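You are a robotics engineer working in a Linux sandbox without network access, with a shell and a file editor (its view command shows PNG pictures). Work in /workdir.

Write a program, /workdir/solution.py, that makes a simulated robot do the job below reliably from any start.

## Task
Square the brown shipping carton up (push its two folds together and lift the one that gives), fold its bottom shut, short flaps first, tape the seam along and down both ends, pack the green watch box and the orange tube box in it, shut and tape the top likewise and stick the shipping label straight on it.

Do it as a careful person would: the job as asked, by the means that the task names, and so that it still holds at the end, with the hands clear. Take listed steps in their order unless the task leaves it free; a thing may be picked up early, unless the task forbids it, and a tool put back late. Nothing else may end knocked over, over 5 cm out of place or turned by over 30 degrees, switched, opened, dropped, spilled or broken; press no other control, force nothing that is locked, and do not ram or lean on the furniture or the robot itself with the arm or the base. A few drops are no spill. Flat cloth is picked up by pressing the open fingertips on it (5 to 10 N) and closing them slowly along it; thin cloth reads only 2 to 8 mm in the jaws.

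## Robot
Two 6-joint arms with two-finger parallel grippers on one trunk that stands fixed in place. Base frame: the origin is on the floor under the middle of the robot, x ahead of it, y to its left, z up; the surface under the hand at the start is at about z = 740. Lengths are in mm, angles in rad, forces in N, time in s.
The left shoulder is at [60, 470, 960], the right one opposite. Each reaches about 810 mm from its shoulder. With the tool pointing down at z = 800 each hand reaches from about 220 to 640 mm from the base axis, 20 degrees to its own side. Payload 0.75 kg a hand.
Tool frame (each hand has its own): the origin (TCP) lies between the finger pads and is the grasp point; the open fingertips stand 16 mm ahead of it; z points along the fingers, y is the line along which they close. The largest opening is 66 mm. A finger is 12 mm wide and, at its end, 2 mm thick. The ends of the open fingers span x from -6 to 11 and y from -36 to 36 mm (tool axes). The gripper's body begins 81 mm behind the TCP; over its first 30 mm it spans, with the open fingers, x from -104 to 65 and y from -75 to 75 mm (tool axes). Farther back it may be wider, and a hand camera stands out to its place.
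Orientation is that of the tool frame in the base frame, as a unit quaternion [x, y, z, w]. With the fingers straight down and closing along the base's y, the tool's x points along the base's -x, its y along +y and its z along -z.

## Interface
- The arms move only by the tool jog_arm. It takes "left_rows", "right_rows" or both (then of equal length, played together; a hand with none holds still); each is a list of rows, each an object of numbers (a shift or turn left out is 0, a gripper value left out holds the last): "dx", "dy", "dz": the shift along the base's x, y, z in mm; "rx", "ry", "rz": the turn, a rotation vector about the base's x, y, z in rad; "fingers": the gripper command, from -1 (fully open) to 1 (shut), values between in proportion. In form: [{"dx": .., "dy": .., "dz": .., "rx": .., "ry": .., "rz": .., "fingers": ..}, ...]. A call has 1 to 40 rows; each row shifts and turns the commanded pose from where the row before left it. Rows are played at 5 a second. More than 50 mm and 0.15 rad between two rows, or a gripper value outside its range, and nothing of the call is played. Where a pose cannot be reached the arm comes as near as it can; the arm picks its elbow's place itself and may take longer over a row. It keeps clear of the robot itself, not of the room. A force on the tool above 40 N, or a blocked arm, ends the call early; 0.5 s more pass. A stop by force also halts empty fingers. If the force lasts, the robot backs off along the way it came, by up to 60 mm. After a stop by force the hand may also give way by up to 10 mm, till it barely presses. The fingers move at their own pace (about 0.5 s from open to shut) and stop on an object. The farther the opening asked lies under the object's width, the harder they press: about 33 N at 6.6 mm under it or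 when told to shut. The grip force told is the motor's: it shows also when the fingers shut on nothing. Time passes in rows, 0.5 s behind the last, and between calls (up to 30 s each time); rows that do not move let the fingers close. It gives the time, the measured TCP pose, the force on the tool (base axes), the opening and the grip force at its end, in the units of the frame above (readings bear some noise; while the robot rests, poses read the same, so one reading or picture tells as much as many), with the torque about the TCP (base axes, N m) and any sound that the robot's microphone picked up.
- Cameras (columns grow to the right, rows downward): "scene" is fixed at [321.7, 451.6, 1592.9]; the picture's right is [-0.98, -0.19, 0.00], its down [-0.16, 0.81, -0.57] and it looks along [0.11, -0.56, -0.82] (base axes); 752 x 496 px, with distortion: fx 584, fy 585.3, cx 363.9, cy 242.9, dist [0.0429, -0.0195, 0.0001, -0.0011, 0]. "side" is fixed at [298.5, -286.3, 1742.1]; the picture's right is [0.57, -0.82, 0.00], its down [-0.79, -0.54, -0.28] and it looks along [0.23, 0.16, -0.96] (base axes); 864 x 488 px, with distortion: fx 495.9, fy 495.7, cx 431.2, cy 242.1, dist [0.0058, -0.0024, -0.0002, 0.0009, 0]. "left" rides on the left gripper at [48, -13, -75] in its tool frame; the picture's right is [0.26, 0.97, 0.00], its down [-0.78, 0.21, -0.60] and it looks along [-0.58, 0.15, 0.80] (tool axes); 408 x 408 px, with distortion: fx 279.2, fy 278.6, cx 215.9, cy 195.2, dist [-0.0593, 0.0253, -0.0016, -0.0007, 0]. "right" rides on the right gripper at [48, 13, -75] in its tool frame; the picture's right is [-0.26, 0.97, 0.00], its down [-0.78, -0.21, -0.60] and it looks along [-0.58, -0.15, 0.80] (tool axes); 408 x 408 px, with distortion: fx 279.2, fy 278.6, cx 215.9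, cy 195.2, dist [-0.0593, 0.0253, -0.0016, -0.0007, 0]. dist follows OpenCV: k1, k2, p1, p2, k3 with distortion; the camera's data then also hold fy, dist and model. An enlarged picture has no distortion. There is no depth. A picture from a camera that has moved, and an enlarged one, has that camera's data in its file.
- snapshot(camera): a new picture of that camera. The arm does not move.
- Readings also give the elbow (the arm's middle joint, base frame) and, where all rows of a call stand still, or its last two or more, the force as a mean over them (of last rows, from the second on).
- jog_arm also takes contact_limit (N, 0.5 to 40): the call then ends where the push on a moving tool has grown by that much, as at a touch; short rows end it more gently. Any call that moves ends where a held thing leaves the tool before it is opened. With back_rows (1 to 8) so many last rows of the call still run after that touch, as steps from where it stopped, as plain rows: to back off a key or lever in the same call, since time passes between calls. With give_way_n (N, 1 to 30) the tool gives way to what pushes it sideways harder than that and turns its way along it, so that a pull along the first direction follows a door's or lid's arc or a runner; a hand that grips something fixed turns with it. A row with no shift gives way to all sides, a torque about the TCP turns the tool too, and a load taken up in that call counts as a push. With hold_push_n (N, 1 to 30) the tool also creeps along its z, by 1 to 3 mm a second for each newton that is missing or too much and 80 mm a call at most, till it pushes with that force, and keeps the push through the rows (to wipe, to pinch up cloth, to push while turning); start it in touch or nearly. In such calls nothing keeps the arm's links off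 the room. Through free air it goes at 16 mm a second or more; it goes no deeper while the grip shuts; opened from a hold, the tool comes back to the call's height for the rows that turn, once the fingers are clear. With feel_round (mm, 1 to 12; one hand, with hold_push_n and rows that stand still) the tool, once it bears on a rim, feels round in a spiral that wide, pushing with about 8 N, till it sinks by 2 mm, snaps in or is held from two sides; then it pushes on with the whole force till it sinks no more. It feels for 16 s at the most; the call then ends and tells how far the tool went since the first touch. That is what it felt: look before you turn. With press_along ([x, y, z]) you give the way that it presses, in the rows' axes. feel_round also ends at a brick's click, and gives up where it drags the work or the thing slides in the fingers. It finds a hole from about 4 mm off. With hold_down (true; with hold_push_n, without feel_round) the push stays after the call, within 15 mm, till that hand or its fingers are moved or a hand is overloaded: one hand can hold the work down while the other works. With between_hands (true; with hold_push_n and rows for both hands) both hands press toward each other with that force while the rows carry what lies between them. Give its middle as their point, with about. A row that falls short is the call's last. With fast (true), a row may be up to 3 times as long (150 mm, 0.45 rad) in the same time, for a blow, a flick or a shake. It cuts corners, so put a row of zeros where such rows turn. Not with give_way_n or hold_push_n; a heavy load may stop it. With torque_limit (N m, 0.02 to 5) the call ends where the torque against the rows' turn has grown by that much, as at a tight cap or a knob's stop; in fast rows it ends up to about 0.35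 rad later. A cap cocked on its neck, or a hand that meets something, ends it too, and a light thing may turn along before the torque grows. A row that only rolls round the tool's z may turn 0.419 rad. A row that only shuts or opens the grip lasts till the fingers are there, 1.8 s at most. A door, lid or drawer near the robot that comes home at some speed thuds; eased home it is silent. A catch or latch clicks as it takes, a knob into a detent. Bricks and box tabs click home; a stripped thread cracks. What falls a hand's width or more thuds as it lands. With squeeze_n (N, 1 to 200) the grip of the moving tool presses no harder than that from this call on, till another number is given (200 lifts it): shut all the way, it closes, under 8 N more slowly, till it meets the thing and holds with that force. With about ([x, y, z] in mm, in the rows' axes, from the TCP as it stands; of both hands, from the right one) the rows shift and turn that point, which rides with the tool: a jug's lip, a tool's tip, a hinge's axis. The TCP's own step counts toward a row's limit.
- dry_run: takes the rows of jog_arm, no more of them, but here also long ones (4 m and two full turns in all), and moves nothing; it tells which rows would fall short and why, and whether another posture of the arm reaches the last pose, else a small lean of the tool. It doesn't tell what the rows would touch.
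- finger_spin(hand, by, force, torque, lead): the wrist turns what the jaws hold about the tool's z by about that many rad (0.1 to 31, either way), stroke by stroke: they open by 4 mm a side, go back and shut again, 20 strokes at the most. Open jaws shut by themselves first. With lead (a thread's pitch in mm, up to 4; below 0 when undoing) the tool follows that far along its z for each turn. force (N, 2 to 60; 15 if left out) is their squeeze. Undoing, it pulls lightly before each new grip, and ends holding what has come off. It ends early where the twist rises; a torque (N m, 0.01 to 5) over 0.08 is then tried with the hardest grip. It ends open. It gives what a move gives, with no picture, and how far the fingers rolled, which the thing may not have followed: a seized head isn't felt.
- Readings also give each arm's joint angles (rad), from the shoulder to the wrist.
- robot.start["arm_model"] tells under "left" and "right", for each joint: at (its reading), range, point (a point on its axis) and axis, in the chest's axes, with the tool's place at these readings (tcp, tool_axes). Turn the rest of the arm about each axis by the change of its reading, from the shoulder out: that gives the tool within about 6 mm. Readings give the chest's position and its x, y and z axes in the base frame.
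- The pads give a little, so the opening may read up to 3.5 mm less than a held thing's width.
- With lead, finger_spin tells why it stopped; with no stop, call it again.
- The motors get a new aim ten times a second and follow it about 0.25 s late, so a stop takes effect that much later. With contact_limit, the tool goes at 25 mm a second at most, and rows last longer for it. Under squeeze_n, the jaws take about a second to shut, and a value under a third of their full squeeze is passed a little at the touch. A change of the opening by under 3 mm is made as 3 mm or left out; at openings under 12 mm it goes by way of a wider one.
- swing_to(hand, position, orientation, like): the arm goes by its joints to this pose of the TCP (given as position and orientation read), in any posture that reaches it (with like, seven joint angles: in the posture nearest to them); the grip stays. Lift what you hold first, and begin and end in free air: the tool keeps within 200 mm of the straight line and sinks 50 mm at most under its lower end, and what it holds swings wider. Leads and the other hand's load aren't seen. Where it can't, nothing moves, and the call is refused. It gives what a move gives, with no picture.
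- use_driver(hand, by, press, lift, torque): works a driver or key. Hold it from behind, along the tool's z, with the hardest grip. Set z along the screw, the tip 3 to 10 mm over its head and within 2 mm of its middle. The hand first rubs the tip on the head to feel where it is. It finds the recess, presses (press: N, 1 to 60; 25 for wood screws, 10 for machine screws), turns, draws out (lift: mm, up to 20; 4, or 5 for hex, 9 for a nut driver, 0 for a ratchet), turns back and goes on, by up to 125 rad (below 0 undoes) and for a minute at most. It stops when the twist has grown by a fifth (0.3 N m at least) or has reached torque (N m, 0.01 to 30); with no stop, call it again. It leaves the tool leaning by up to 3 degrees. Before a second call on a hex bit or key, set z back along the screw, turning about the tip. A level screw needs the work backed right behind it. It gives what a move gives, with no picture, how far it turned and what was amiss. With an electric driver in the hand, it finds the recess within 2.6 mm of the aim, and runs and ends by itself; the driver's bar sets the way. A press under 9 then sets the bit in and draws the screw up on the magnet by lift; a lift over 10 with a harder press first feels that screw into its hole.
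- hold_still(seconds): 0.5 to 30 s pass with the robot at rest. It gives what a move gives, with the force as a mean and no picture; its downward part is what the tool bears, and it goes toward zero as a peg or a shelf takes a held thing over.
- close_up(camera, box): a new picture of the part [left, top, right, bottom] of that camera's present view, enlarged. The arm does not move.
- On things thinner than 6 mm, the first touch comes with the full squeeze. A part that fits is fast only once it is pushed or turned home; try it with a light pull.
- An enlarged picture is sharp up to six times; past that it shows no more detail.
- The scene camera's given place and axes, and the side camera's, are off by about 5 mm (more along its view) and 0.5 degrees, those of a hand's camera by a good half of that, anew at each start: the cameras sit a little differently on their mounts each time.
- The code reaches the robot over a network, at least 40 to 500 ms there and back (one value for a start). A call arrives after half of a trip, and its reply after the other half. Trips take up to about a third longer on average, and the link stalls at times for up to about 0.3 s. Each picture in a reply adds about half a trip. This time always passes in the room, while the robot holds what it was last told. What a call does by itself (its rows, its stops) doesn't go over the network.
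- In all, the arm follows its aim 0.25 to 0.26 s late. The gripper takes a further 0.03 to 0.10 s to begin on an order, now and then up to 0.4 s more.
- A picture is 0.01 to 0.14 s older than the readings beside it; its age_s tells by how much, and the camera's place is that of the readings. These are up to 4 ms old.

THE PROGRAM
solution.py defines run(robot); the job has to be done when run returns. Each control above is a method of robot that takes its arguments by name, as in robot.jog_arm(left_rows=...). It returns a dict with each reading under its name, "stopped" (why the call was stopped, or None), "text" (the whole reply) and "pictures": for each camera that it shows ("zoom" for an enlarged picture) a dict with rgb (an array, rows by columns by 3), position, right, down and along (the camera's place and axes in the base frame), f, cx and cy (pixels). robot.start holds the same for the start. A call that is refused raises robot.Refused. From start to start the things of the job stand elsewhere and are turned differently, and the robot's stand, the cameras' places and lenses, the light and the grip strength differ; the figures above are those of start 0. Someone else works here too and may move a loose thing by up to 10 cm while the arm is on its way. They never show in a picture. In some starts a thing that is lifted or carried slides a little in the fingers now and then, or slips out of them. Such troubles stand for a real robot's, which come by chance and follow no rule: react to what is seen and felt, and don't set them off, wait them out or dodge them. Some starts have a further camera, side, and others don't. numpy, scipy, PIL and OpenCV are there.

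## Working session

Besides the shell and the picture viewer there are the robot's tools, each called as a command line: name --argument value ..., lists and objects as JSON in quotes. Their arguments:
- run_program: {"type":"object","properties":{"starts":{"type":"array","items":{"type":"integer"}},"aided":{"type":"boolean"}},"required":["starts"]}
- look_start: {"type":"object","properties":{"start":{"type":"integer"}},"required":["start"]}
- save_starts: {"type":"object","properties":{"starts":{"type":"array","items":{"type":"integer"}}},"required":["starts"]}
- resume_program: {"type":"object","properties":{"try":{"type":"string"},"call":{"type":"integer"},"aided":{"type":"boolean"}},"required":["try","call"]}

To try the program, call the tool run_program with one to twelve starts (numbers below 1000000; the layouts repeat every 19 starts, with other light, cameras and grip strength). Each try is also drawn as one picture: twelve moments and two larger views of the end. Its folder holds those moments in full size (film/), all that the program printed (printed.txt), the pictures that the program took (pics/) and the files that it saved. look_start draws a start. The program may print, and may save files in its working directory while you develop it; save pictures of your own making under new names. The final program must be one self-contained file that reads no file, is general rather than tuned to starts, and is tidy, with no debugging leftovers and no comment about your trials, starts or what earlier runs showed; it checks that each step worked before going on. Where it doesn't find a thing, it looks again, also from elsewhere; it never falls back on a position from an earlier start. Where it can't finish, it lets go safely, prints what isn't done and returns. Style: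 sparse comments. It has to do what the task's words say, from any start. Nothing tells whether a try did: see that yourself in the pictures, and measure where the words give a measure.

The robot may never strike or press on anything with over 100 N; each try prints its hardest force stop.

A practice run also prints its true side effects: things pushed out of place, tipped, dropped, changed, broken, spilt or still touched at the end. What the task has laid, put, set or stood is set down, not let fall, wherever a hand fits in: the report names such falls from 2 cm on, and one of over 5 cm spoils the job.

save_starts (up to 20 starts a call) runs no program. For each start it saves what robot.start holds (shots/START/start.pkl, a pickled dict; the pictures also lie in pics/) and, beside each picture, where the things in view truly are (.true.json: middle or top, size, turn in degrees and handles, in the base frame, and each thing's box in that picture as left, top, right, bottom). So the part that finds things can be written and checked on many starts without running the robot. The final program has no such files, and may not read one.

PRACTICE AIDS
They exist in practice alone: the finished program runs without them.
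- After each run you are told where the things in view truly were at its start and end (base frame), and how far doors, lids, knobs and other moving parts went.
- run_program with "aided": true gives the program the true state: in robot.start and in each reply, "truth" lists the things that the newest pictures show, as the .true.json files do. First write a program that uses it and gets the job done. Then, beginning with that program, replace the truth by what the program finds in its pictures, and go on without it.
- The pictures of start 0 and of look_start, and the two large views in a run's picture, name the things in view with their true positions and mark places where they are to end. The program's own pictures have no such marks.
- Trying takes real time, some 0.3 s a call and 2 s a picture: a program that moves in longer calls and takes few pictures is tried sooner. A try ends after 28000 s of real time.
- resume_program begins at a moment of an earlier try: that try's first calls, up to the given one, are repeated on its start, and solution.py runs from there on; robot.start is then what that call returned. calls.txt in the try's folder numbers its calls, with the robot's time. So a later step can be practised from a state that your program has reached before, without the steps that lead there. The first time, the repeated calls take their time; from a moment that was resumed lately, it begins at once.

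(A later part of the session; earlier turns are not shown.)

```bash
cd /workdir && wc -l src/* && cat src/70_tape*
```

```text
   121 src/00_geometry.py
   322 src/10_motion.py
   136 src/20_body.py
    75 src/25_things.py
   268 src/28_sight.py
   153 src/30_flat.py
   109 src/50_hands.py
   191 src/55_survey.py
   327 src/60_square.py
   155 src/65_shut.py
   177 src/70_tape.py
   242 src/75_pack.py
   100 src/80_label.py
    61 src/85_job.py
    13 src/90_run.py
  2450 total


GUN_GRIP, GUN_HOLD = vec(-47, -18, -8), rot_z(rad(-5)) @ fork(X, 49)  # the handle's end bears sideways on the camera's housing
END, TOP, LEG = LONG / 2 + CARD + 8, CARD + 8, -52  # the way of the roller's axis round the carton
UPRIGHT, LOW = 72, 24  # the gun's tilt


def gun_pose(roller, G):
    return roller + G @ (GUN_GRIP - ROLLER), G @ GUN_HOLD


class Taping(Shutting):
    gun_home, gun_out = None, False

    def rolling(self, x, z, tilt):
        """The hand's pose with the roller's axis at x, z over the seam."""
        return gun_pose(self.carton.at(x, 0, z), self.carton.R @ rot_y(rad(tilt)) @ rot(X * math.pi / 2))

    def over_gun(self, pose, heights, aside=0):
        """Postures above the gun's handle. The wrist is nearly straight there, so it keeps its bend."""
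        right = self.right
        p, R = gun_pose(on_table(pose, ROLLER + vec(0, aside, 29)), rot_z(pose[2]))
        grip = p, rot_z(-aside / 100) @ R
        q, room = max((right.solve(*grip, vec(0, 0.3, 2, 0.5 * s, 0.5 * s, 0)) for s in (-1, 1)), key=lambda t: min(t[1], 0.1))
        if room < 0:
            raise Trouble('the tape gun is out of reach')
        return [right.reaching(q, grip[0] + up * Z) for up in heights]

    def take_gun(self):
        rig, right = self.rig, self.right
        pose = self.find('gun', right, 1, 380)
        if not self.gun_out and (self.gun_home is None or norm((pose - self.gun_home)[:2]) > 30):
            self.gun_home = pose
        way = self.over_gun(pose, (130, 105, 80, 60, 45, 34, 24, 15, 7, 0), 4)
        self.travel(right, way[0], OPEN)
        self.still_there('gun', 14)
        for part in (way[1:5], way[5:8]):
            rig.play({right: part})
            rig.settle(right)
        rig.play({right: way[8:]})
        rig.go(right, grip=SHUT, rest=6, squeeze_n=12)
        if rig.go(right, grip=SHUT, rest=3, squeeze_n=200):
            rig.go(right, grip=SHUT, rest=4)
        if not 17 < right.opening < 27:
            raise Trouble('the tape gun was missed')
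        right.take(placed(GUN, -GUN_HOLD.T @ GUN_GRIP, GUN_HOLD.T))
        right.weight = 4.0, GUN_HOLD.T @ (vec(10, 0, 0) - GUN_GRIP)
        right.tip = GUN_HOLD.T @ (ROLLER - GUN_GRIP)
        del self.things['gun']
        self.gun_out = True
        rig.play({right: way[::-1]})
        self.note('gun')

    def roll(self, x, z, tilt, push, steer=Y, press=0 * X, **options):
        """Tells where the roller has got to. The way is trimmed by the hand's lag along the steered axes, and by the gun's play along the pressed one."""
        right, box, aim = self.right, self.carton, vec(x, 0, z)
        p, R = self.rolling(x, z, tilt)
        for _ in range(3):
            give = self.give
            if self.rig.move({right: [(p + box.R @ (self.trim * steer + give * press), R)]}, loads={right: box.R @ vec(push[0], 0, push[1])}, step=6, turn=0.05, **options):
                raise Trouble('the tape gun was held up')
            at = (right.point - box.p) @ box.R
            self.trim = np.clip(self.trim + 0.7 * (aim - at), -20, 20) * steer
            self.give = np.clip((at - aim) @ press + 3, 0, 30)
            self.note('%d %d %d' % (x, z, tilt))
            if self.give < give + 4:
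                break
        return at

    def begin_tape(self):
        """Up the far wall. The tape is heard to come off the roll if it has taken."""
        rig, left, right, box = self.rig, self.left, self.right, self.carton
        self.trim, self.give = np.zeros(3), 0
        self.travel(right, right.solve(*self.rolling(END + 28, LEG - 10, 80), vec(0.8, 0.3, 1.5, 1, 1, 1.5))[0])
        rig.settle(right)
        rig.move({left: [(None, None)]}, loads={left: box.R @ vec(4, 0, -23)})
        self.note('ready')
        self.roll(END, LEG, 80, (-4.5, 0), Y + Z, -X, rest=3)
        rig.sounds.clear()
        for z, tilt in ((-36, 78), (-20, 75)):
            self.roll(END, z, tilt, (-4.5, 0), Y + Z, -X)
        if rig.sounds[-1:] == ['rip']:
            return True
        self.leave(right, (20 + self.give) * box.R[:, 0], 35 * box.R[:, 0] + 100 * Z)
        return False

    def along_seam(self):
        """Round the far edge and along the seam. The gun stays upright, which pries least at the fingers."""
        rig, left, box, roll = self.rig, self.left, self.carton, self.roll
        wall = roll(END, -5, UPRIGHT, (-4.5, 0), Y + Z, -X)[0] + 2
        roll(wall + 2, 6, UPRIGHT, (-6, 0), Y + Z)
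        at, up = roll(wall + 1, TOP + 5, UPRIGHT, (-5, 0), Y + Z), 5
        while at[0] > wall - 17 and up < 28:
            at, up = roll(wall - 8, TOP + up, UPRIGHT, (-3, 0), Y + 0.7 * Z), up + 4
        roll(wall - 10, TOP, UPRIGHT, (-3, -8))
        if roll(70, TOP, UPRIGHT, (-2, -7), Y, -Z)[0] > 80:
            raise Trouble('the roller caught on the far corner')
        way = [(None, None), (left.goal[0] + 18 * Z, None)] + [self.pressing(*ASIDE, up, 35, *self.holding) for up in (18, 0, 0)]
        rig.move({left: way}, loads={left: [0 * Z] * 4 + [box.R @ vec(-2, 0, -20)]}, step=8, rest=2)
        self.note('aside')
        rig.sounds.clear()
        for x in (36, 2, -32, -66, -100):
            roll(x, TOP, UPRIGHT, (-2, -6), Y, -Z)
        return 'snap' not in rig.sounds and rig.sounds.count('rip') > 3

    def lower_gun(self, x, z):
        """Turns the gun from upright to low about the hovering roller; the wrist passes through straight."""
        rig, right, spot = self.rig, self.right, self.carton.at(x, 0, z)
        rig.move({right: [(right.goal[0] + (spot[2] - right.point[2]) * Z, None), self.rolling(x, z, UPRIGHT)]}, loads={right: 0 * Z}, step=8)
        q0 = right.goal_q
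        q1 = right.solve(*self.rolling(x, z, LOW), q0 * (1, 1, 1, 1, -1, 1))[0]

        def bent(angle):
            return right.reaching(q0 + (q1 - q0) * (q0[4] - angle) / (q0[4] - q1[4]), spot, right.tip)

        if (rig.play({right: [bent(a) for a in np.linspace(q0[4], 0.16, 12)]}) or rig.swing(right, bent(-0.16))
                or rig.play({right: [bent(a) for a in np.linspace(-0.16, q1[4], 14)]})):
            raise Trouble('the tape gun was held up')
        rig.settle(right)
        self.note('after')

    def down_near_wall(self):
        rig, right, box = self.rig, self.right, self.carton
        self.lower_gun(-END - 16, TOP + 18)
        self.trim, self.give = np.zeros(3), 0
        self.roll(-END - 16, -6, LOW, (0, 0), Y + Z)
        self.roll(-END, -6, LOW, (7.5, -1), Y, X)
        joined = 'snap' not in rig.sounds
        rig.sounds.clear()
        for z in (-20, -34, LEG + 4):
            self.roll(-END, z, LOW, (7.5, -1), Y, X)
        self.note('near leg')
        laid = rig.sounds[:1] == ['rip']
        self.leave(right, -(25 + self.give) * box.R[:, 0] - 4 * Z, -(30 + self.give) * box.R[:, 0] + 100 * Z)
        self.note('taped')
        return joined and laid

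    def put_gun_back(self):
        rig, right = self.rig, self.right
        way = self.over_gun(self.gun_home, (130, 110, 90, 70, 52, 37, 25, 20, 15, 10, 5, 0))
        self.travel(right, way[0])
        rig.play({right: way[1:7]})
        rig.settle(right, within=3)
        right.let_go()
        rig.play({right: way[7:] + way[-1:] * 2})
        self.note('gun down')
        rig.go(right, grip=OPEN, rest=4)
        rig.play({right: way[::-1]})
        self.lay('gun', self.gun_home)
        self.gun_out = False

    def tape_shut(self):
        left, right = self.left, self.right
        for _ in range(3):
            self.bring_carton(self.place, 25)
            if self.carton.lower[LEFT] < 45 and self.carton.upper[LEFT] < 12:
                self.crease(55, {right: LEFT})
                self.see_carton(right)
            self.fold_long_flaps()
            self.hold_seam()
            for _ in range(3):
                self.take_gun()
                begun = self.begin_tape()
                whole = begun and self.along_seam() & self.down_near_wall()
                self.put_gun_back()
                if begun:
                    break
            self.release_seam()
            self.park(left)
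            self.see_carton(right)
            self.taped(whole)
            if whole and self.carton.upper.min() > 80:
                return
        raise Trouble('the tape does not run all along the seam')

    def taped(self, *what):
        pass
```

```bash
cd /workdir && python3 dev/tapes.py 075 2>&1 | cut -c1-420; cat src/85_job*
```

```text
57 4 |***** 70:-3/3  asid:-2/2 ***** -100:-3/-3  -100:1/0 S -100:5/-1  FALSE
57 4  afte:0/-6 ** end:-13,-67  !! something slipped out of the right hand
58 4 |***** 70:-4/4  asid:-4/3 ***** -100:-2/4  -100:-1/6  -100:0/5 S afte:-1/5 *** end:-1,-60  FALSE
58 4 |***** 70:-4/-3  asid:-4/-3 ***** -100:-3/-8  afte:-1/-8 ** end:-18,-66  OK
58 11 |*S***** 70:-5/-7 * asid:-5/-7 ***** -100:1/-4  afte:-1/-5 **S* end:-19,-63  OK
59 4 |***** 70:-5/1  asid:-4/2 ***** -100:-4/-4  -100:-3/-1 S -100:0/1  FALSE
59 4  afte:-2/-3 *** end:-6,-58  FALSE
59 4 |***** 70:-6/-7  asid:-6/-5 ***** -100:-6/-9  -100:-2/-5 S -100:-3/-6  FALSE
59 4  afte:-3/-7 *** end:-14,-62  FALSE
59 4 |***** 70:-6/-8  asid:-6/-8 ***** -100:-2/-6  afte:-3/-7 *** end:-20,-64  OK
59 11 |*S***** 70:-3/4  asid:-3/4 ****** -100:-6/3  -100:-8/1  -100:-6/2 S* afte:-3/7 ***S* end:-4,-57  FALSE
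59 11 |*S***** 70:-7/-7  asid:-7/-7 ***** -100:-2/-2  afte:-4/-2 **S* end:-13,-65  OK
61 4 | FALSE
61 4 |***** 70:-4/0  asid:-4/1 ***** -100:-5/-1  -100:-2/3  -100:-3/1  !! the tape gun was held up
61 4 |***** 70:-1/-3  asid:-1/-3 ***** -100:-5/-6  !! the right wrist cannot swing over (it foun
61 4 |*** 70:-6/8  asid:-4/9 ***** -100:-6/6  -100:-4/9 S -100:-3/10  FALSE
61 4 |***** 70:-6/-4  asid:-5/-6 ***** -100:-7/-5  -100:-3/-1  -100:-3/-1  !! the right wrist cannot swing over (it foun
62 4 |***** 70:-4/-4  asid:-4/-3 ***** -100:-5/-9  -100:-3/-6  -100:-3/-8  afte:-4/-9 ** end:-20,-65  OK
62 11 |*S***** 70:-4/-6  asid:-4/-6 ***** -100:-5/-7  -100:-4/-7  -100:-2/-3  afte:-2/-6 ***S* end:-12,-59  OK
64 4 |*S* 70:-7/8  asid:-6/9 ***** -100:-5/6  -100:-1/11 S -100:3/10  FALSE
64 4  afte:-1/6 *** end:3,-61  FALSE
64 4 |***** 70:-3/-6  asid:-4/-6 ***** -100:-4/-11  -100:-3/-9 S -100:1/-6  FALSE
64 4  afte:-3/-12  end:-19,-66  FALSE
64 4 |***** 70:-4/-8  asid:-4/-8 ***** -100:-4/-9  -100:-1/-6 S -100:0/-5  FALSE
64 4  afte:-2/-11 * end:-19,-65  FALSE
64 4 |***** 70:-6/-4  asid:-5/-4 ***** -100:-6/-8  -100:-1/-4 S -100:3/-4  FALSE
64 4  afte:-1/-7 ** end:-12,-61  !! something slipped out of the right hand
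64 4 | FALSE
64 4 |***** 70:-3/-4  asid:-3/-4 ***** -100:-6/-8  -100:-4/-7 S -100:-1/-5  FALSE
64 4  afte:-3/-10 * end:-17,-64  FALSE
64 4 | !! something slipped out of the right hand
64 4 |***** 70:-3/-3  asid:-3/-3 ***** -100:-5/-7  -100:-2/-4 S -100:0/-3  FALSE
64 4  afte:-1/-7 ** end:-15,-64  FALSE
64 4 |***** 70:-4/-1  asid:-3/-1 ***** -100:-6/-6  -100:-3/-3 S -100:1/-1  FALSE
64 4  afte:-4/-9 *** end:-9,-60  FALSE
64 4 |***** 70:-5/-7  asid:-5/-7 ***** -100:-7/-10  -100:-3/-6 S -100:-1/-5  FALSE
64 4  afte:-5/-10 ** end:-15,-62  FALSE
64 4 |***** 70:-5/3  asid:-5/3 ***** -100:-7/1  -100:-4/3 S -100:2/4  FALSE
64 4  afte:-5/-3 ** end:-4,-60  FALSE
64 4 |***** 70:-6/-3  asid:-5/-5 ***** -100:-5/-6  -100:-2/-3 S -100:2/0  FALSE
64 4  afte:0/-12 * end:-17,-64  FALSE
64 4 |***** 70:-4/3  asid:-3/3 ***** -100:-7/-1  -100:-2/5 S -100:5/6  FALSE
64 4  afte:0/1 ** end:-6,-64  FALSE
65 4 |***** 70:-5/-5  asid:-5/-4 ***** -100:-3/-7  -100:-1/-5 S -100:-1/-5  FALSE
65 4  afte:1/-9 ** end:-19,-64  FALSE
65 4 |***** 70:-5/-6 * asid:-5/-7 ***** -100:-1/-2  afte:0/-10 ** end:-20,-64  OK
65 11 |*S***** 70:-4/-3  asid:-4/-3 ***** -100:0/1  afte:2/-5 **S* end:-18,-59  OK
67 4 |***** 70:-5/-7  asid:-4/-6 ***** -100:-2/-7  afte:-4/-12 * end:-22,-65  FALSE
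67 4 |***** 70:-4/-7  asid:-4/-7 ***** -100:-4/-9  -100:-1/-4  -100:-2/-6  afte:0/-9 * end:-17,-64  FALSE
67 4 |***** 70:-6/-9  asid:-6/-9 ***** -100:-4/-9  -100:-1/-5  -100:-1/-7 S afte:-1/-10 ** end:-19,-67  FALSE
67 4 |***** 70:-3/-8  asid:-3/-6 ***** -100:-4/-8  -100:-3/-7  -100:-3/-6  afte:-1/-8 *** end:-16,-61  OK
67 11 |*S***** 70:-3/-2  asid:-3/-5 ***** -100:-4/-7  -100:-3/-5  -100:-2/-5 S afte:-3/-9 ***S* end:-12,-54  FALSE
67 11 |*S***** 70:-4/-8  asid:-4/-8 ***** -100:-3/-8  -100:-2/-5  -100:-1/-4  afte:-2/-7 **S* end:-16,-59  OK


class Job(Labelling):
    def steps(self):
        def shut(end):
            return [('fold the far short flap of the ' + end, lambda: self.fold_short_flap(FAR)),
                    ('fold the near short flap of the ' + end, lambda: self.fold_short_flap(NEAR)),
                    ('fold the long flaps of the %s and tape them' % end, self.tape_shut)]

        return [('find the things', self.survey), ('square the carton', self.square), *shut('bottom'),
                ('turn the carton over', self.turn_over), ('open its top', self.splay),
                ('pack the green box', self.pack_green), ('pack the orange box', self.pack_orange), *shut('top'),
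                ('stick the label on', self.label), ('clear the hands', lambda: self.park(self.right))]

    def free(self, arm):
        """Takes a hand off the work. It keeps a box that it carries, and puts the gun back."""
        if self.carried and self.carried[0] is arm:
            if self.holds(*self.carried[:2]):
                return self.leave(arm, max(0, TABLE + 230 - arm.point[2]) * Z)
            self.carried = None
        if arm.weight[0] and arm.opening > 15:
            self.leave(arm, 60 * Z)
            return self.put_gun_back()
        arm.let_go()
        if arm is self.left and self.on_seam:
            return self.release_seam()
        if arm.point[2] < TABLE + 280:
            grip = {arm: max(OPEN, 1 - (arm.opening + 20) / 33)} if arm.opening > 1 and arm.squeeze > 3 else None
            self.rig.move({arm: [(None, None)]}, grip, {arm: 0 * Z}, rest=2, squeeze_n=200)
            self.leave(arm, 15 * Z - 30 * arm.goal[1][:, 2], 70 * Z - 60 * arm.goal[1][:, 2])

    def recover(self, why):
        for arm in (self.right, self.left):
            self.free(arm)
        empty = [arm for arm in (self.left, self.right) if not len(arm.held)]
        for arm in empty:
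            self.park(arm)
        if self.carton:
            self.see_carton(empty[-1])

    def persist(self, step, tries=5):
        trouble = None
        for _ in range(tries):
            try:
                self.retrying = trouble is not None
                if trouble:
                    self.recover(trouble)
                return step()
            except (Trouble, self.rig.robot.Refused) as why:
                trouble = why
        raise trouble

    def give_up(self):
        """Sets a carried box back where it was taken, and clears the hands."""
        if self.carried:
                self.set_back()
        for act in (self.free, self.park):
            for arm in (self.right, self.left):
                    act(arm)
```

```bash
cd /workdir && cat src/10_motion* src/20_body*
```

```text
class Arm:
    """One arm. Poses are true ones: the readings corrected by err, which the cameras find."""
    UPPER, FORE, HAND = vec(59.55, 0, 300), 300.0, 199.8
    LOW = vec(-3.05, -1.81, 0.035, -3.05, -1.83, -3.05)
    HIGH = vec(3.05, 1.22, 3.10, 3.05, 2.19, 3.05)
    STIFF = vec(80, 480, 400, 65, 85, 15) * 1000  # N mm a rad
    FRICTION = vec(1.7, 10.5, 5, 2.7, 3.3, 2) / 1000

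    def __init__(self, name, start):
        self.name = name
        self.side = side = 1 if name == 'left' else -1
        self.shoulder = np.array(start['chest position']) + vec(60, 470 * side, 0)
        self.sign = vec(-side, 1, 1, -side, 1, -side)
        self.err = np.zeros(17)  # joint offsets, base shift, base tilt, camera shift, camera turn
        self.slack = np.zeros(6)
        self.tip = np.zeros(3)  # the point of the tool that presses
        self.let_go()
        self.read(start)
        self.resync()
        if name in start.get('pictures', {}):
            self.lens = Camera(start['pictures'][name])
            p, R = self.chain(self.q)[:2]
            self.mount = R.T @ (self.lens.pos - p), R.T @ self.lens.R

    def read(self, reply):
        n = self.name
        q = np.array(reply[n + '_joint angles'])[[0, 1, 3, 4, 5, 6]]
        self.q = self.joints(np.array(reply[n + '_position']), Rotation.from_quat(reply[n + '_orientation']).as_matrix(), q)[0]
        if abs(self.q - q).max() > 0.02:
            self.q = q
        self.force = np.array(reply[n + '_force'])
        self.opening, self.squeeze = reply[n + '_opening'], reply[n + '_grip_force']

    def take(self, parts):
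        """From now on the hand carries these solids, given in its own frame."""
        self.held, self.width = parts, self.opening

    def let_go(self):
        self.held, self.width = solids(), 0.0
        self.weight = 0.0, np.zeros(3)  # of what it holds, and where that bears

    def resync(self):
        self.bias = np.zeros(6)
        self.aim = self.chain(self.q + self.sag(self.q) + self.FRICTION * self.slack)[:2]
        self.goal_q, self.load = self.q.copy(), np.zeros(3)

    def chain(self, q):
        a = q * self.sign
        R = rot_z(a[0]) @ rot_y(a[1])
        elbow = self.shoulder + R @ self.UPPER
        R = R @ rot_y(a[2])
        wrist = elbow + R[:, 2] * self.FORE
        R = R @ rot_z(a[3]) @ rot_y(a[4]) @ rot_z(a[5])
        return wrist + R[:, 2] * self.HAND, R, elbow, wrist

    def sag(self, q):
        p, R, elbow, wrist = self.chain(q)
        out = rot_z(q[0] * self.sign[0])[:, 0]
        hand = p + R @ vec(-15, 0, -100) - wrist
        moment = np.cross(hand, -Z) @ unit(wrist - elbow) * self.sign[3]
        return vec(0, -4 - 0.029 * (wrist - self.shoulder) @ out,
                   5.7 - 0.047 * (wrist - elbow) @ out - 0.033 * hand @ out, -0.067 * moment, 0, 0) / 1000

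    def jacobian(self, q, tip):
        points = [p + R @ tip for p, R, _, _ in map(self.chain, q + np.vstack([np.zeros(6), 1e-4 * np.eye(6)]))]
        return (np.array(points[1:]) - points[0]).T / 1e-4

    def joints(self, p, R, near):
        """Joint angles for a pose, nearest to near, and the room left to their limits (rad)."""
        d = p - R[:, 2] * self.HAND - self.shoulder
        upper, slant = norm(self.UPPER), math.atan2(self.UPPER[0], self.UPPER[2])
        c = (d @ d - upper ** 2 - self.FORE ** 2) / (2 * upper * self.FORE)
        bend = math.acos(min(1, max(-1, c)))
        a0 = math.atan2(d[1], d[0])
        a1 = math.atan2(math.hypot(d[0], d[1]), d[2]) - slant
        a1 -= math.atan2(self.FORE * math.sin(bend), upper + self.FORE * math.cos(bend))
        M = (rot_z(a0) @ rot_y(a1 + bend + slant)).T @ R
        both = [self.sign * vec(a0, a1, bend + slant, math.atan2(s * M[1, 2], s * M[0, 2]),
                                s * math.acos(min(1, max(-1, M[2, 2]))), math.atan2(s * M[2, 1], -s * M[2, 0]))
                for s in (1, -1)]
        q = min((near + wrap(q - near) for q in both), key=lambda q: abs(q - near).sum() + 2 * (q[4] * near[4] < 0))
        return q, min((q - self.LOW).min(), (self.HIGH - q).min(), 2 * (1 - c))

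    def place(self, q, err=None):
        e = self.err if err is None else err
        p, R = self.chain(q + e[:6])[:2]
        B = rot([e[9], e[10], 0])
        return B @ (p - self.shoulder) + self.shoulder + e[6:9], B @ R

    def solve(self, p, R, near=None):
        e = self.err
        B = rot([e[9], e[10], 0]).T
        near = self.goal_q if near is None else near
        q, room = self.joints(B @ (p - self.shoulder - e[6:9]) + self.shoulder, B @ R, near + e[:6])
        q = q - e[:6]
        return q, min(room, (q - self.LOW).min(), (self.HIGH - q).min())

    def reaching(self, q, P, tip=np.zeros(3)):
        """The posture with this point of the tool at P and the wrist's joints as they are."""
        q = q.copy()
        for _ in range(6):
            p, R = self.place(q)
            q[:3] += np.linalg.solve(self.jacobian(q, tip)[:, :3], P - p - R @ tip)
        return q

    def trace(self, poses, q):
        """Follows the poses from posture q: the least room to a limit or to a straight wrist (rad), and the last posture."""
        least = 1.0
        for (p0, R0), (p1, R1) in zip(poses[:1] + poses, poses):
            r = unrot(R1 @ R0.T)
            n = math.ceil(max(norm(p1 - p0) / 60, norm(r) / 0.25, 0.5))
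            for t in np.arange(1, n + 1) / n:
                q, room = self.solve(p0 + t * (p1 - p0), rot(t * r) @ R0, q)
                least = min(least, room, abs(q[4] + self.err[4]) - 0.25, abs(q[4]) - 0.2)
        return least, q

    def postures(self, poses):
        """The two postures in which these poses can be begun, each with its room."""
        q = self.solve(*poses[0], vec(0, 0.3, 1.3, 0, 1.2, 0))[0]
        other = self.solve(*poses[0], np.r_[q[:3], wrap(q[3] + math.pi), -q[4], wrap(q[5] + math.pi)])[0]
        return [(q, self.trace(poses, q)[0]) for q in (q, other)]

    def posture(self, poses):
        return max(self.postures(poses), key=lambda t: min(t[1], 0.12) - 0.04 * (t[0][4] < 0))

    def camera(self, q, err=None):
        e = self.err if err is None else err
        p, R = self.place(q, e)
        return p + R @ (self.mount[0] + e[11:14]), R @ rot(e[14:17]) @ self.mount[1]

    @property
    def pose(self):
        return self.place(self.q)

    @property
    def goal(self):
        return self.place(self.goal_q)

    @property
    def point(self):
        return self.pose[0] + self.pose[1] @ self.tip

    @property
    def lag(self):
        return self.goal[0] + self.goal[1] @ self.tip - self.point

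    def more(self, axes=np.eye(3), most=20):
        """The load that would make up the tip's present lag along these axes."""
        A = np.atleast_2d(axes)
        J = self.jacobian(self.q, self.tip)
        f = self.load + A.T @ A @ np.linalg.inv(J / self.STIFF @ J.T + 0.2 * np.eye(3)) @ A.T @ A @ self.lag
        along = A.T @ A @ f
        return f - along * max(0, 1 - most / max(norm(along), 1e-6))

    def lead(self, q, load):
        strain = sum(f @ self.jacobian(q, at) for f, at in ((load, self.tip), (self.weight[0] * Z, self.weight[1])) if f.any()) / self.STIFF
        return self.sag(q) + self.FRICTION * self.slack + strain

    def row(self, q, load):
        """The jog row that brings the joints to q, with their sag and friction made up for."""
        self.slack = np.clip(self.slack + (q - self.goal_q) / 0.002, -1, 1)
        self.bias *= math.exp(-abs(q - self.goal_q).max() / 0.5)
        p, R = self.chain(q + self.lead(q, load) + self.bias)[:2]
        d, r = p - self.aim[0], unrot(R @ self.aim[1].T)
        k = min(1, 49 / max(norm(d), 1), 0.147 / max(norm(r), 0.01))
        self.aim = self.aim[0] + k * d, rot(k * r) @ self.aim[1]
        self.goal_q, self.load = q, load
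        return dict(zip(('dx', 'dy', 'dz', 'rx', 'ry', 'rz'), map(float, k * np.r_[d, r])))


class Rig:
    def __init__(self, robot):
        self.robot = robot
        self.arms = {h: Arm(h, robot.start) for h in HANDS}
        self.left, self.right = self.arms['left'], self.arms['right']
        self.fixed = {n: Camera(p) for n, p in robot.start.get('pictures', {}).items() if n not in HANDS}
        self.fixed_err = {n: np.zeros(6) for n in self.fixed}
        self.sounds = []

    def heard(self, reply):
        self.sounds += [word for line in reply.get('text', '').split('\n') if line.startswith('heard') for word in re.findall('rip|snap', line)]
        if 'left_position' in reply:
            for arm in self.arms.values():
                arm.read(reply)
        return reply

    def play(self, joints, grips=None, loads=None, ramp=3, **options):
        """joints: arm -> joint angles row by row; grips: arm -> gripper value; loads: arm -> force to press with."""
        n = max(map(len, joints.values()))
        share = np.minimum(1, np.arange(1, n + 1) / min(n, ramp))[:, None]
        loads = {arm: (loads or {}).get(arm, arm.load) for arm in joints}
        loads = {arm: f if np.ndim(f) == 2 else arm.load + share * (f - arm.load) for arm, f in loads.items()}
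        for first in range(0, n, 40):
            rows = {}
            for arm, qs in joints.items():
                grip = np.broadcast_to((grips or {}).get(arm, np.nan), n)
                rows[arm.name + '_rows'] = [
                    dict(arm.row(qs[min(i, len(qs) - 1)], loads[arm][i]), **({} if np.isnan(grip[i]) else {'fingers': float(grip[i])}))
                    for i in range(first, min(n, first + 40))]
            reply = self.heard(self.robot.jog_arm(**rows, **options))
            why = reply['stopped'] or ('out of reach' if 'out of reach' in reply['text'] else None)
            if why:
                for arm in self.arms.values():
                    if arm in joints or 'now the measured' in why:
                        arm.resync()
            self.check_loads()
            if why:
                return why
        return None

    def check_loads(self):
        for arm in self.arms.values():
            if arm.opening < 0.4 * arm.width - 0.3:
                arm.let_go()
                raise Trouble('something slipped out of the %s hand' % arm.name)

    def move(self, ways, grips=None, loads=None, step=30, turn=0.1, rest=0, **options):
        """ways: arm -> poses (p, R), joined by straight lines; the arms' lists run in step. A load is one force, or one a pose."""
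        at, ends = {arm: arm.goal for arm in ways}, [0]
        joints = {arm: [arm.goal_q] for arm in ways}
        for i in range(max(map(len, ways.values()))):
            legs = {}
            for arm, way in ways.items():
                p, R = (old if new is None else new for old, new in zip(at[arm], way[min(i, len(way) - 1)]))
                legs[arm] = at[arm], p - at[arm][0], unrot(R @ at[arm][1].T)
                at[arm] = np.asarray(p, float), R
            n = max(math.ceil(max(norm(d) / step, norm(r) / turn, 0.01) - 1e-6) for _, d, r in legs.values())
            for arm, ((p, R), d, r) in legs.items():
                for t in np.arange(1, n + 1) / n:
                    q, room = arm.solve(p + t * d, rot(t * r) @ R, joints[arm][-1])
                    if room < 0 and room < arm.solve(*arm.goal)[1] - 0.01:
                        raise Trouble('the %s hand cannot reach %s' % (arm.name, np.round(p + t * d)))
                    joints[arm].append(q)
            ends.append(ends[-1] + n)
        rows = np.arange(1, ends[-1] + rest + 1)
        loads = {arm: f if np.ndim(f) == 1 else np.column_stack([np.interp(rows, ends, c) for c in np.vstack([arm.load, f]).T])
                 for arm, f in (loads or {}).items()}
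        return self.play({arm: qs[1:] + qs[-1:] * rest for arm, qs in joints.items()}, grips, loads, **options)

    def go(self, arm, p=None, R=None, grip=None, **options):
        return self.move({arm: [(p, R)]}, None if grip is None else {arm: grip}, **options)

    def shift(self, arm, d, **options):
        return self.go(arm, arm.goal[0] + d, **options)

    def sweep(self, arm, way, grip=None):
        """way: joint angles, joined by straight lines in joint space."""
        grips, joints, q0 = None if grip is None else {arm: grip}, [], arm.goal_q

        def towards(a, b):
            fine = [arm.chain(a + (b - a) * t)[:2] for t in np.linspace(0, 1, 9)]
            n = max(max(norm(v[0] - u[0]) / 38, norm(unrot(v[1] @ u[1].T)) / 0.125) for u, v in zip(fine, fine[1:]))
            n = max(1, math.ceil(max(8 * n, abs(b - a).max() / 0.2)))
            return [a + (b - a) * t for t in np.arange(1, n + 1) / n]

        for q1 in way:
            if q0[4] * q1[4] < 0:
                straight = q0 + (q1 - q0) * q0[4] / (q0[4] - q1[4])
                bent = vec(0, 0, 0, 0, math.copysign(0.28, q0[4]), 0)
                why = self.play({arm: joints + towards(q0, straight + bent)}, grips) or self.swing(arm, straight - bent)
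                if why:
                    return why
                joints, q0 = [], straight - bent
            joints += towards(q0, q1)
            q0 = q1
        return self.play({arm: joints}, grips)

    def swing(self, arm, q):
        """Goes to q by the joints: the only way through the straight wrist."""
        arm.slack = np.clip(arm.slack + (q - arm.goal_q) / 0.002, -1, 1)
        aimed = q + arm.lead(q, arm.load) + arm.bias
        p, R = arm.chain(aimed)[:2]
        try:
            reply = self.heard(self.robot.swing_to(hand=arm.name, position=p.tolist(), orientation=Rotation.from_matrix(R).as_quat().tolist(),
                                                   like=np.insert(aimed, 2, 0).tolist()))
        except self.robot.Refused as why:
            raise Trouble('the %s wrist cannot swing over (%s)' % (arm.name, why))
        arm.aim, arm.goal_q = (p, R), q
        if reply['stopped']:
            arm.resync()
        self.check_loads()
        return reply['stopped']

    def settle(self, *arms, within=1.2, tries=3):
        """In free air: close in on the goal."""
        for _ in range(tries):
            off = [a for a in arms if norm(a.pose[0] - a.goal[0]) > within]
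            if not off:
                break
            goals = {a: [a.goal_q] for a in off}
            for a in off:
                aimed = a.joints(*a.aim, a.q)[0]
                a.bias = aimed - a.q - a.lead(a.q, a.load)
                a.goal_q = a.q.copy()
            self.play(goals)

    def look(self, name):
        """A picture, with its camera at the true place."""
        cam = Camera(self.heard(self.robot.snapshot(camera=name))['pictures'][name])
        if name in HANDS:
            arm = self.arms[name]
            R = cam.R @ arm.mount[1].T
            cam.q = arm.joints(cam.pos - R @ arm.mount[0], R, arm.q)[0]
            return cam.at(*arm.camera(cam.q))
        return self.corrected(name, cam)

    def corrected(self, name, cam, err=None):
        e, given = self.fixed_err[name] if err is None else err, getattr(cam, 'given', cam)
        cam = cam.at(given.pos + e[:3], rot(e[3:]) @ given.R)
        cam.given = given
        return cam

    def zoom(self, name, P, half):
        """An enlarged picture from a fixed camera of half mm around P."""
        cam = self.corrected(name, self.fixed[name])
        h, w = cam.rgb.shape[:2]
        s = min(half * cam.K[0, 0] / norm(P - cam.pos), h / 2)
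        u, v = np.clip(cam.project(P), s, (w - s, h - s))
        box = [int(u - s), int(v - s), int(u + s), int(v + s)]
        return self.corrected(name, Camera(self.heard(self.robot.close_up(camera=name, box=box))['pictures']['zoom']))


def corners(x, y, z):
    return np.array([(a, b, c) for a in x for b in y for c in z], float)


def solids(*shapes):
    """Convex solids, each as its eight corners and its three axes."""
    return np.array([np.vstack([points, np.eye(3)]) for points in shapes]).reshape(-1, 11, 3)


def placed(parts, p, R):
    parts = parts @ R.T
    parts[:, :8] += p
    return parts


def block(centre, R, size):
    return placed(solids(corners(*np.outer(size, (-0.5, 0.5)))), centre, R)


def above(parts, z):
    parts = parts.copy()
    parts[:, :8, 2] = np.maximum(parts[:, :8, 2], z)
    return parts


def gaps(A, B, far=60.0):
    """The distance, or a little less, from each solid of A to the nearest of B; below 0 they overlap."""
    low_a, high_a, low_b, high_b = A[:, None, :8].min(2), A[:, None, :8].max(2), B[:, :8].min(1), B[:, :8].max(1)
    rough = np.minimum(far, np.linalg.norm(np.maximum(0, np.maximum(low_a - high_b, low_b - high_a)), axis=-1))
    i, j = np.nonzero(rough < far)
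    if len(i):
        a, b = A[i], B[j]
        across = np.cross(a[:, 8:, None], b[:, None, 8:]).reshape(-1, 9, 3) + 1e-7
        axes = np.concatenate([a[:, 8:], b[:, 8:], across / np.linalg.norm(across, axis=-1, keepdims=True)], 1)
        pa, pb = axes @ a[:, :8].transpose(0, 2, 1), axes @ b[:, :8].transpose(0, 2, 1)
        apart = np.maximum(pa.min(2) - pb.max(2), pb.min(2) - pa.max(2)).max(1)
        rough[i, j] = np.where(rough[i, j] > 0, np.maximum(apart, rough[i, j]), apart)
    return np.minimum(far, rough.min(1, initial=far))


FINGER_CUTS = [corners((-w, w), (0, t), (z,)) for z, w, t in ((16, 6, 2), (-8, 14, 17), (-32, 22, 32), (-81, 32, 38))]
FINGER = [np.vstack(pair) for pair in zip(FINGER_CUTS, FINGER_CUTS[1:])]
FINGERS = 2 * len(FINGER)


@functools.lru_cache(None)
def hand_solids(name, opening):
    """The fingers and the gripper's body in the tool frame."""
    side = 1 if name == 'left' else -1
    return solids(*[(piece + opening / 2 * Y) * (1, s, 1) for piece in FINGER for s in (1, -1)],
                  corners((-33, 33), (-75, 75), (-128, -81)), corners((33, 65), (-13 * side - 16, -13 * side + 16), (-111, -79)),
                  corners((-104, -33), (-30, 30), (-111, -85)), corners((-118, -33), (-30, 30), (-145, -111)),
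                  corners((-35, 35), (-40, 40), (-228, -128)))


def arm_solids(arm, q=None, opening=None):
    """The hand, what it holds, the forearm and the upper arm."""
    q = arm.q if q is None else q
    elbow, wrist = arm.chain(q + arm.err[:6])[2:]
    side = rot_z(q[0] * arm.sign[0])[:, 1]
    hand = np.concatenate([hand_solids(arm.name, round(arm.opening if opening is None else opening)), arm.held])
    links = [block((a + b) / 2, frame(b - a, side), (w, w, norm(b - a) + 50)) for a, b, w in ((elbow, wrist, 80), (arm.shoulder, elbow, 120))]
    return np.concatenate([placed(hand, *arm.place(q))] + links)


TRUNK = solids(corners((-300, 160), (-700, 700), (0, 845)),
               *[corners((-45, 165), (y - 105, y + 105), (0, 1000)) for y in (-470, 470)])


def clearance(arm, qs, things, opening=None, skip=0):
    """For each posture, the arm's distance from the things and its hand's from the trunk; skip leaves out the foremost solids."""
    parts = np.array([arm_solids(arm, q, gap) for q, gap in zip(qs, np.broadcast_to(opening, len(qs)))])
    return np.minimum(gaps(parts[:, skip:].reshape(-1, 11, 3), things).reshape(len(qs), -1).min(1),
                      gaps(parts[:, :-2].reshape(-1, 11, 3), TRUNK).reshape(len(qs), -1).min(1) - 10)


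def find_way(arm, q0, q1, things, opening, margin):
    """Postures that lead from q0 to q1 clear of the things, or None."""
    weight = vec(500, 450, 350, 130, 200, 90)
    ends = np.minimum(margin, clearance(arm, [q0, q1], things, opening)) - 3

    def free(a, b):
        qs = a + np.linspace(0, 1, int(norm((b - a) * weight) / 22) + 3)[1:-1, None] * (b - a)
        need = np.minimum(*[end + margin / 190 * np.linalg.norm((qs - q) * weight, axis=1) for end, q in zip(ends, (q0, q1))])
        return (clearance(arm, qs, things, opening) >= np.minimum(margin, need)).all()

    if free(q0, q1):
        return [q1]
    nodes, rng = [], np.random.default_rng(margin)
    low, high = arm.LOW + vec(0.1, 0.1, 0.5, 0.1, 2.15 if min(q0[4], q1[4]) > 0 else 0.1, 0.1), arm.HIGH - 0.1
    for q in (q0, q1):
        p, R = arm.place(q)
        home = unit((arm.shoulder - p) * (1, 1, 0))
        for d in (60 * Z, 140 * Z, 240 * Z, -70 * R[:, 2], 90 * (Z - R[:, 2]), 90 * (Z + home), 190 * (Z + home), 120 * home):
            node, room = arm.solve(p + d, R, q)
            nodes += [node] * int(room > 0.02)
    for spread in (0.15, 0.35, 0.7):
        mix = rng.uniform(0, 1, (40, 1))
        nodes += list(np.clip(q0 + mix * (q1 - q0) + rng.normal(0, spread, (40, 6)) - (0, spread, 0, 0, 0, 0), low, high))
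        nodes = [q for q, gap in zip(nodes, clearance(arm, nodes, things, opening)) if gap > min(margin, ends.min() + 10)]
        points = np.array([q0, q1] + nodes)
        cost = np.linalg.norm((points[:, None] - points) * weight, axis=2) + 60
        cost[0, 1] = cost[1, 0] = 0
        known = set()
        for _ in range(150):
            before = dijkstra(cost, indices=1, return_predecessors=True)[1]
            if before[0] < 0:
                break
            way = [0]
            while way[-1] != 1:
                way.append(before[way[-1]])
            for i, j in zip(way, way[1:]):
                if (i, j) not in known and not free(points[i], points[j]):
                    cost[i, j] = cost[j, i] = 0
                    break
                known.add((i, j))
            else:
                return list(points[way[1:]])
    return None


def paint(cam, parts, margin=0):
    """The pixels that these solids cover."""
    mask = np.zeros(cam.rgb.shape[:2], np.uint8)
    for P in parts[:, :8]:
        depth = (P - cam.pos) @ cam.R[:, 2] - 12
        if depth.max() > 0:
            A, B, a, b = P[depth > 0], P[depth <= 0], depth[depth > 0], depth[depth <= 0]
            t = (a[:, None] / (a[:, None] - b))[..., None]
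            P = np.vstack([A, (A[:, None] + t * (B - A[:, None])).reshape(-1, 3)])
            c = (P - cam.pos) @ cam.R
            uv = c[:, :2] / c[:, 2:] * np.diag(cam.K)[:2] + cam.K[:2, 2]
            cv2.fillConvexPoly(mask, cv2.convexHull(np.round(uv).astype(np.int32)), 1)
    return cv2.dilate(mask, np.ones((2 * margin + 1,) * 2)) > 0
```

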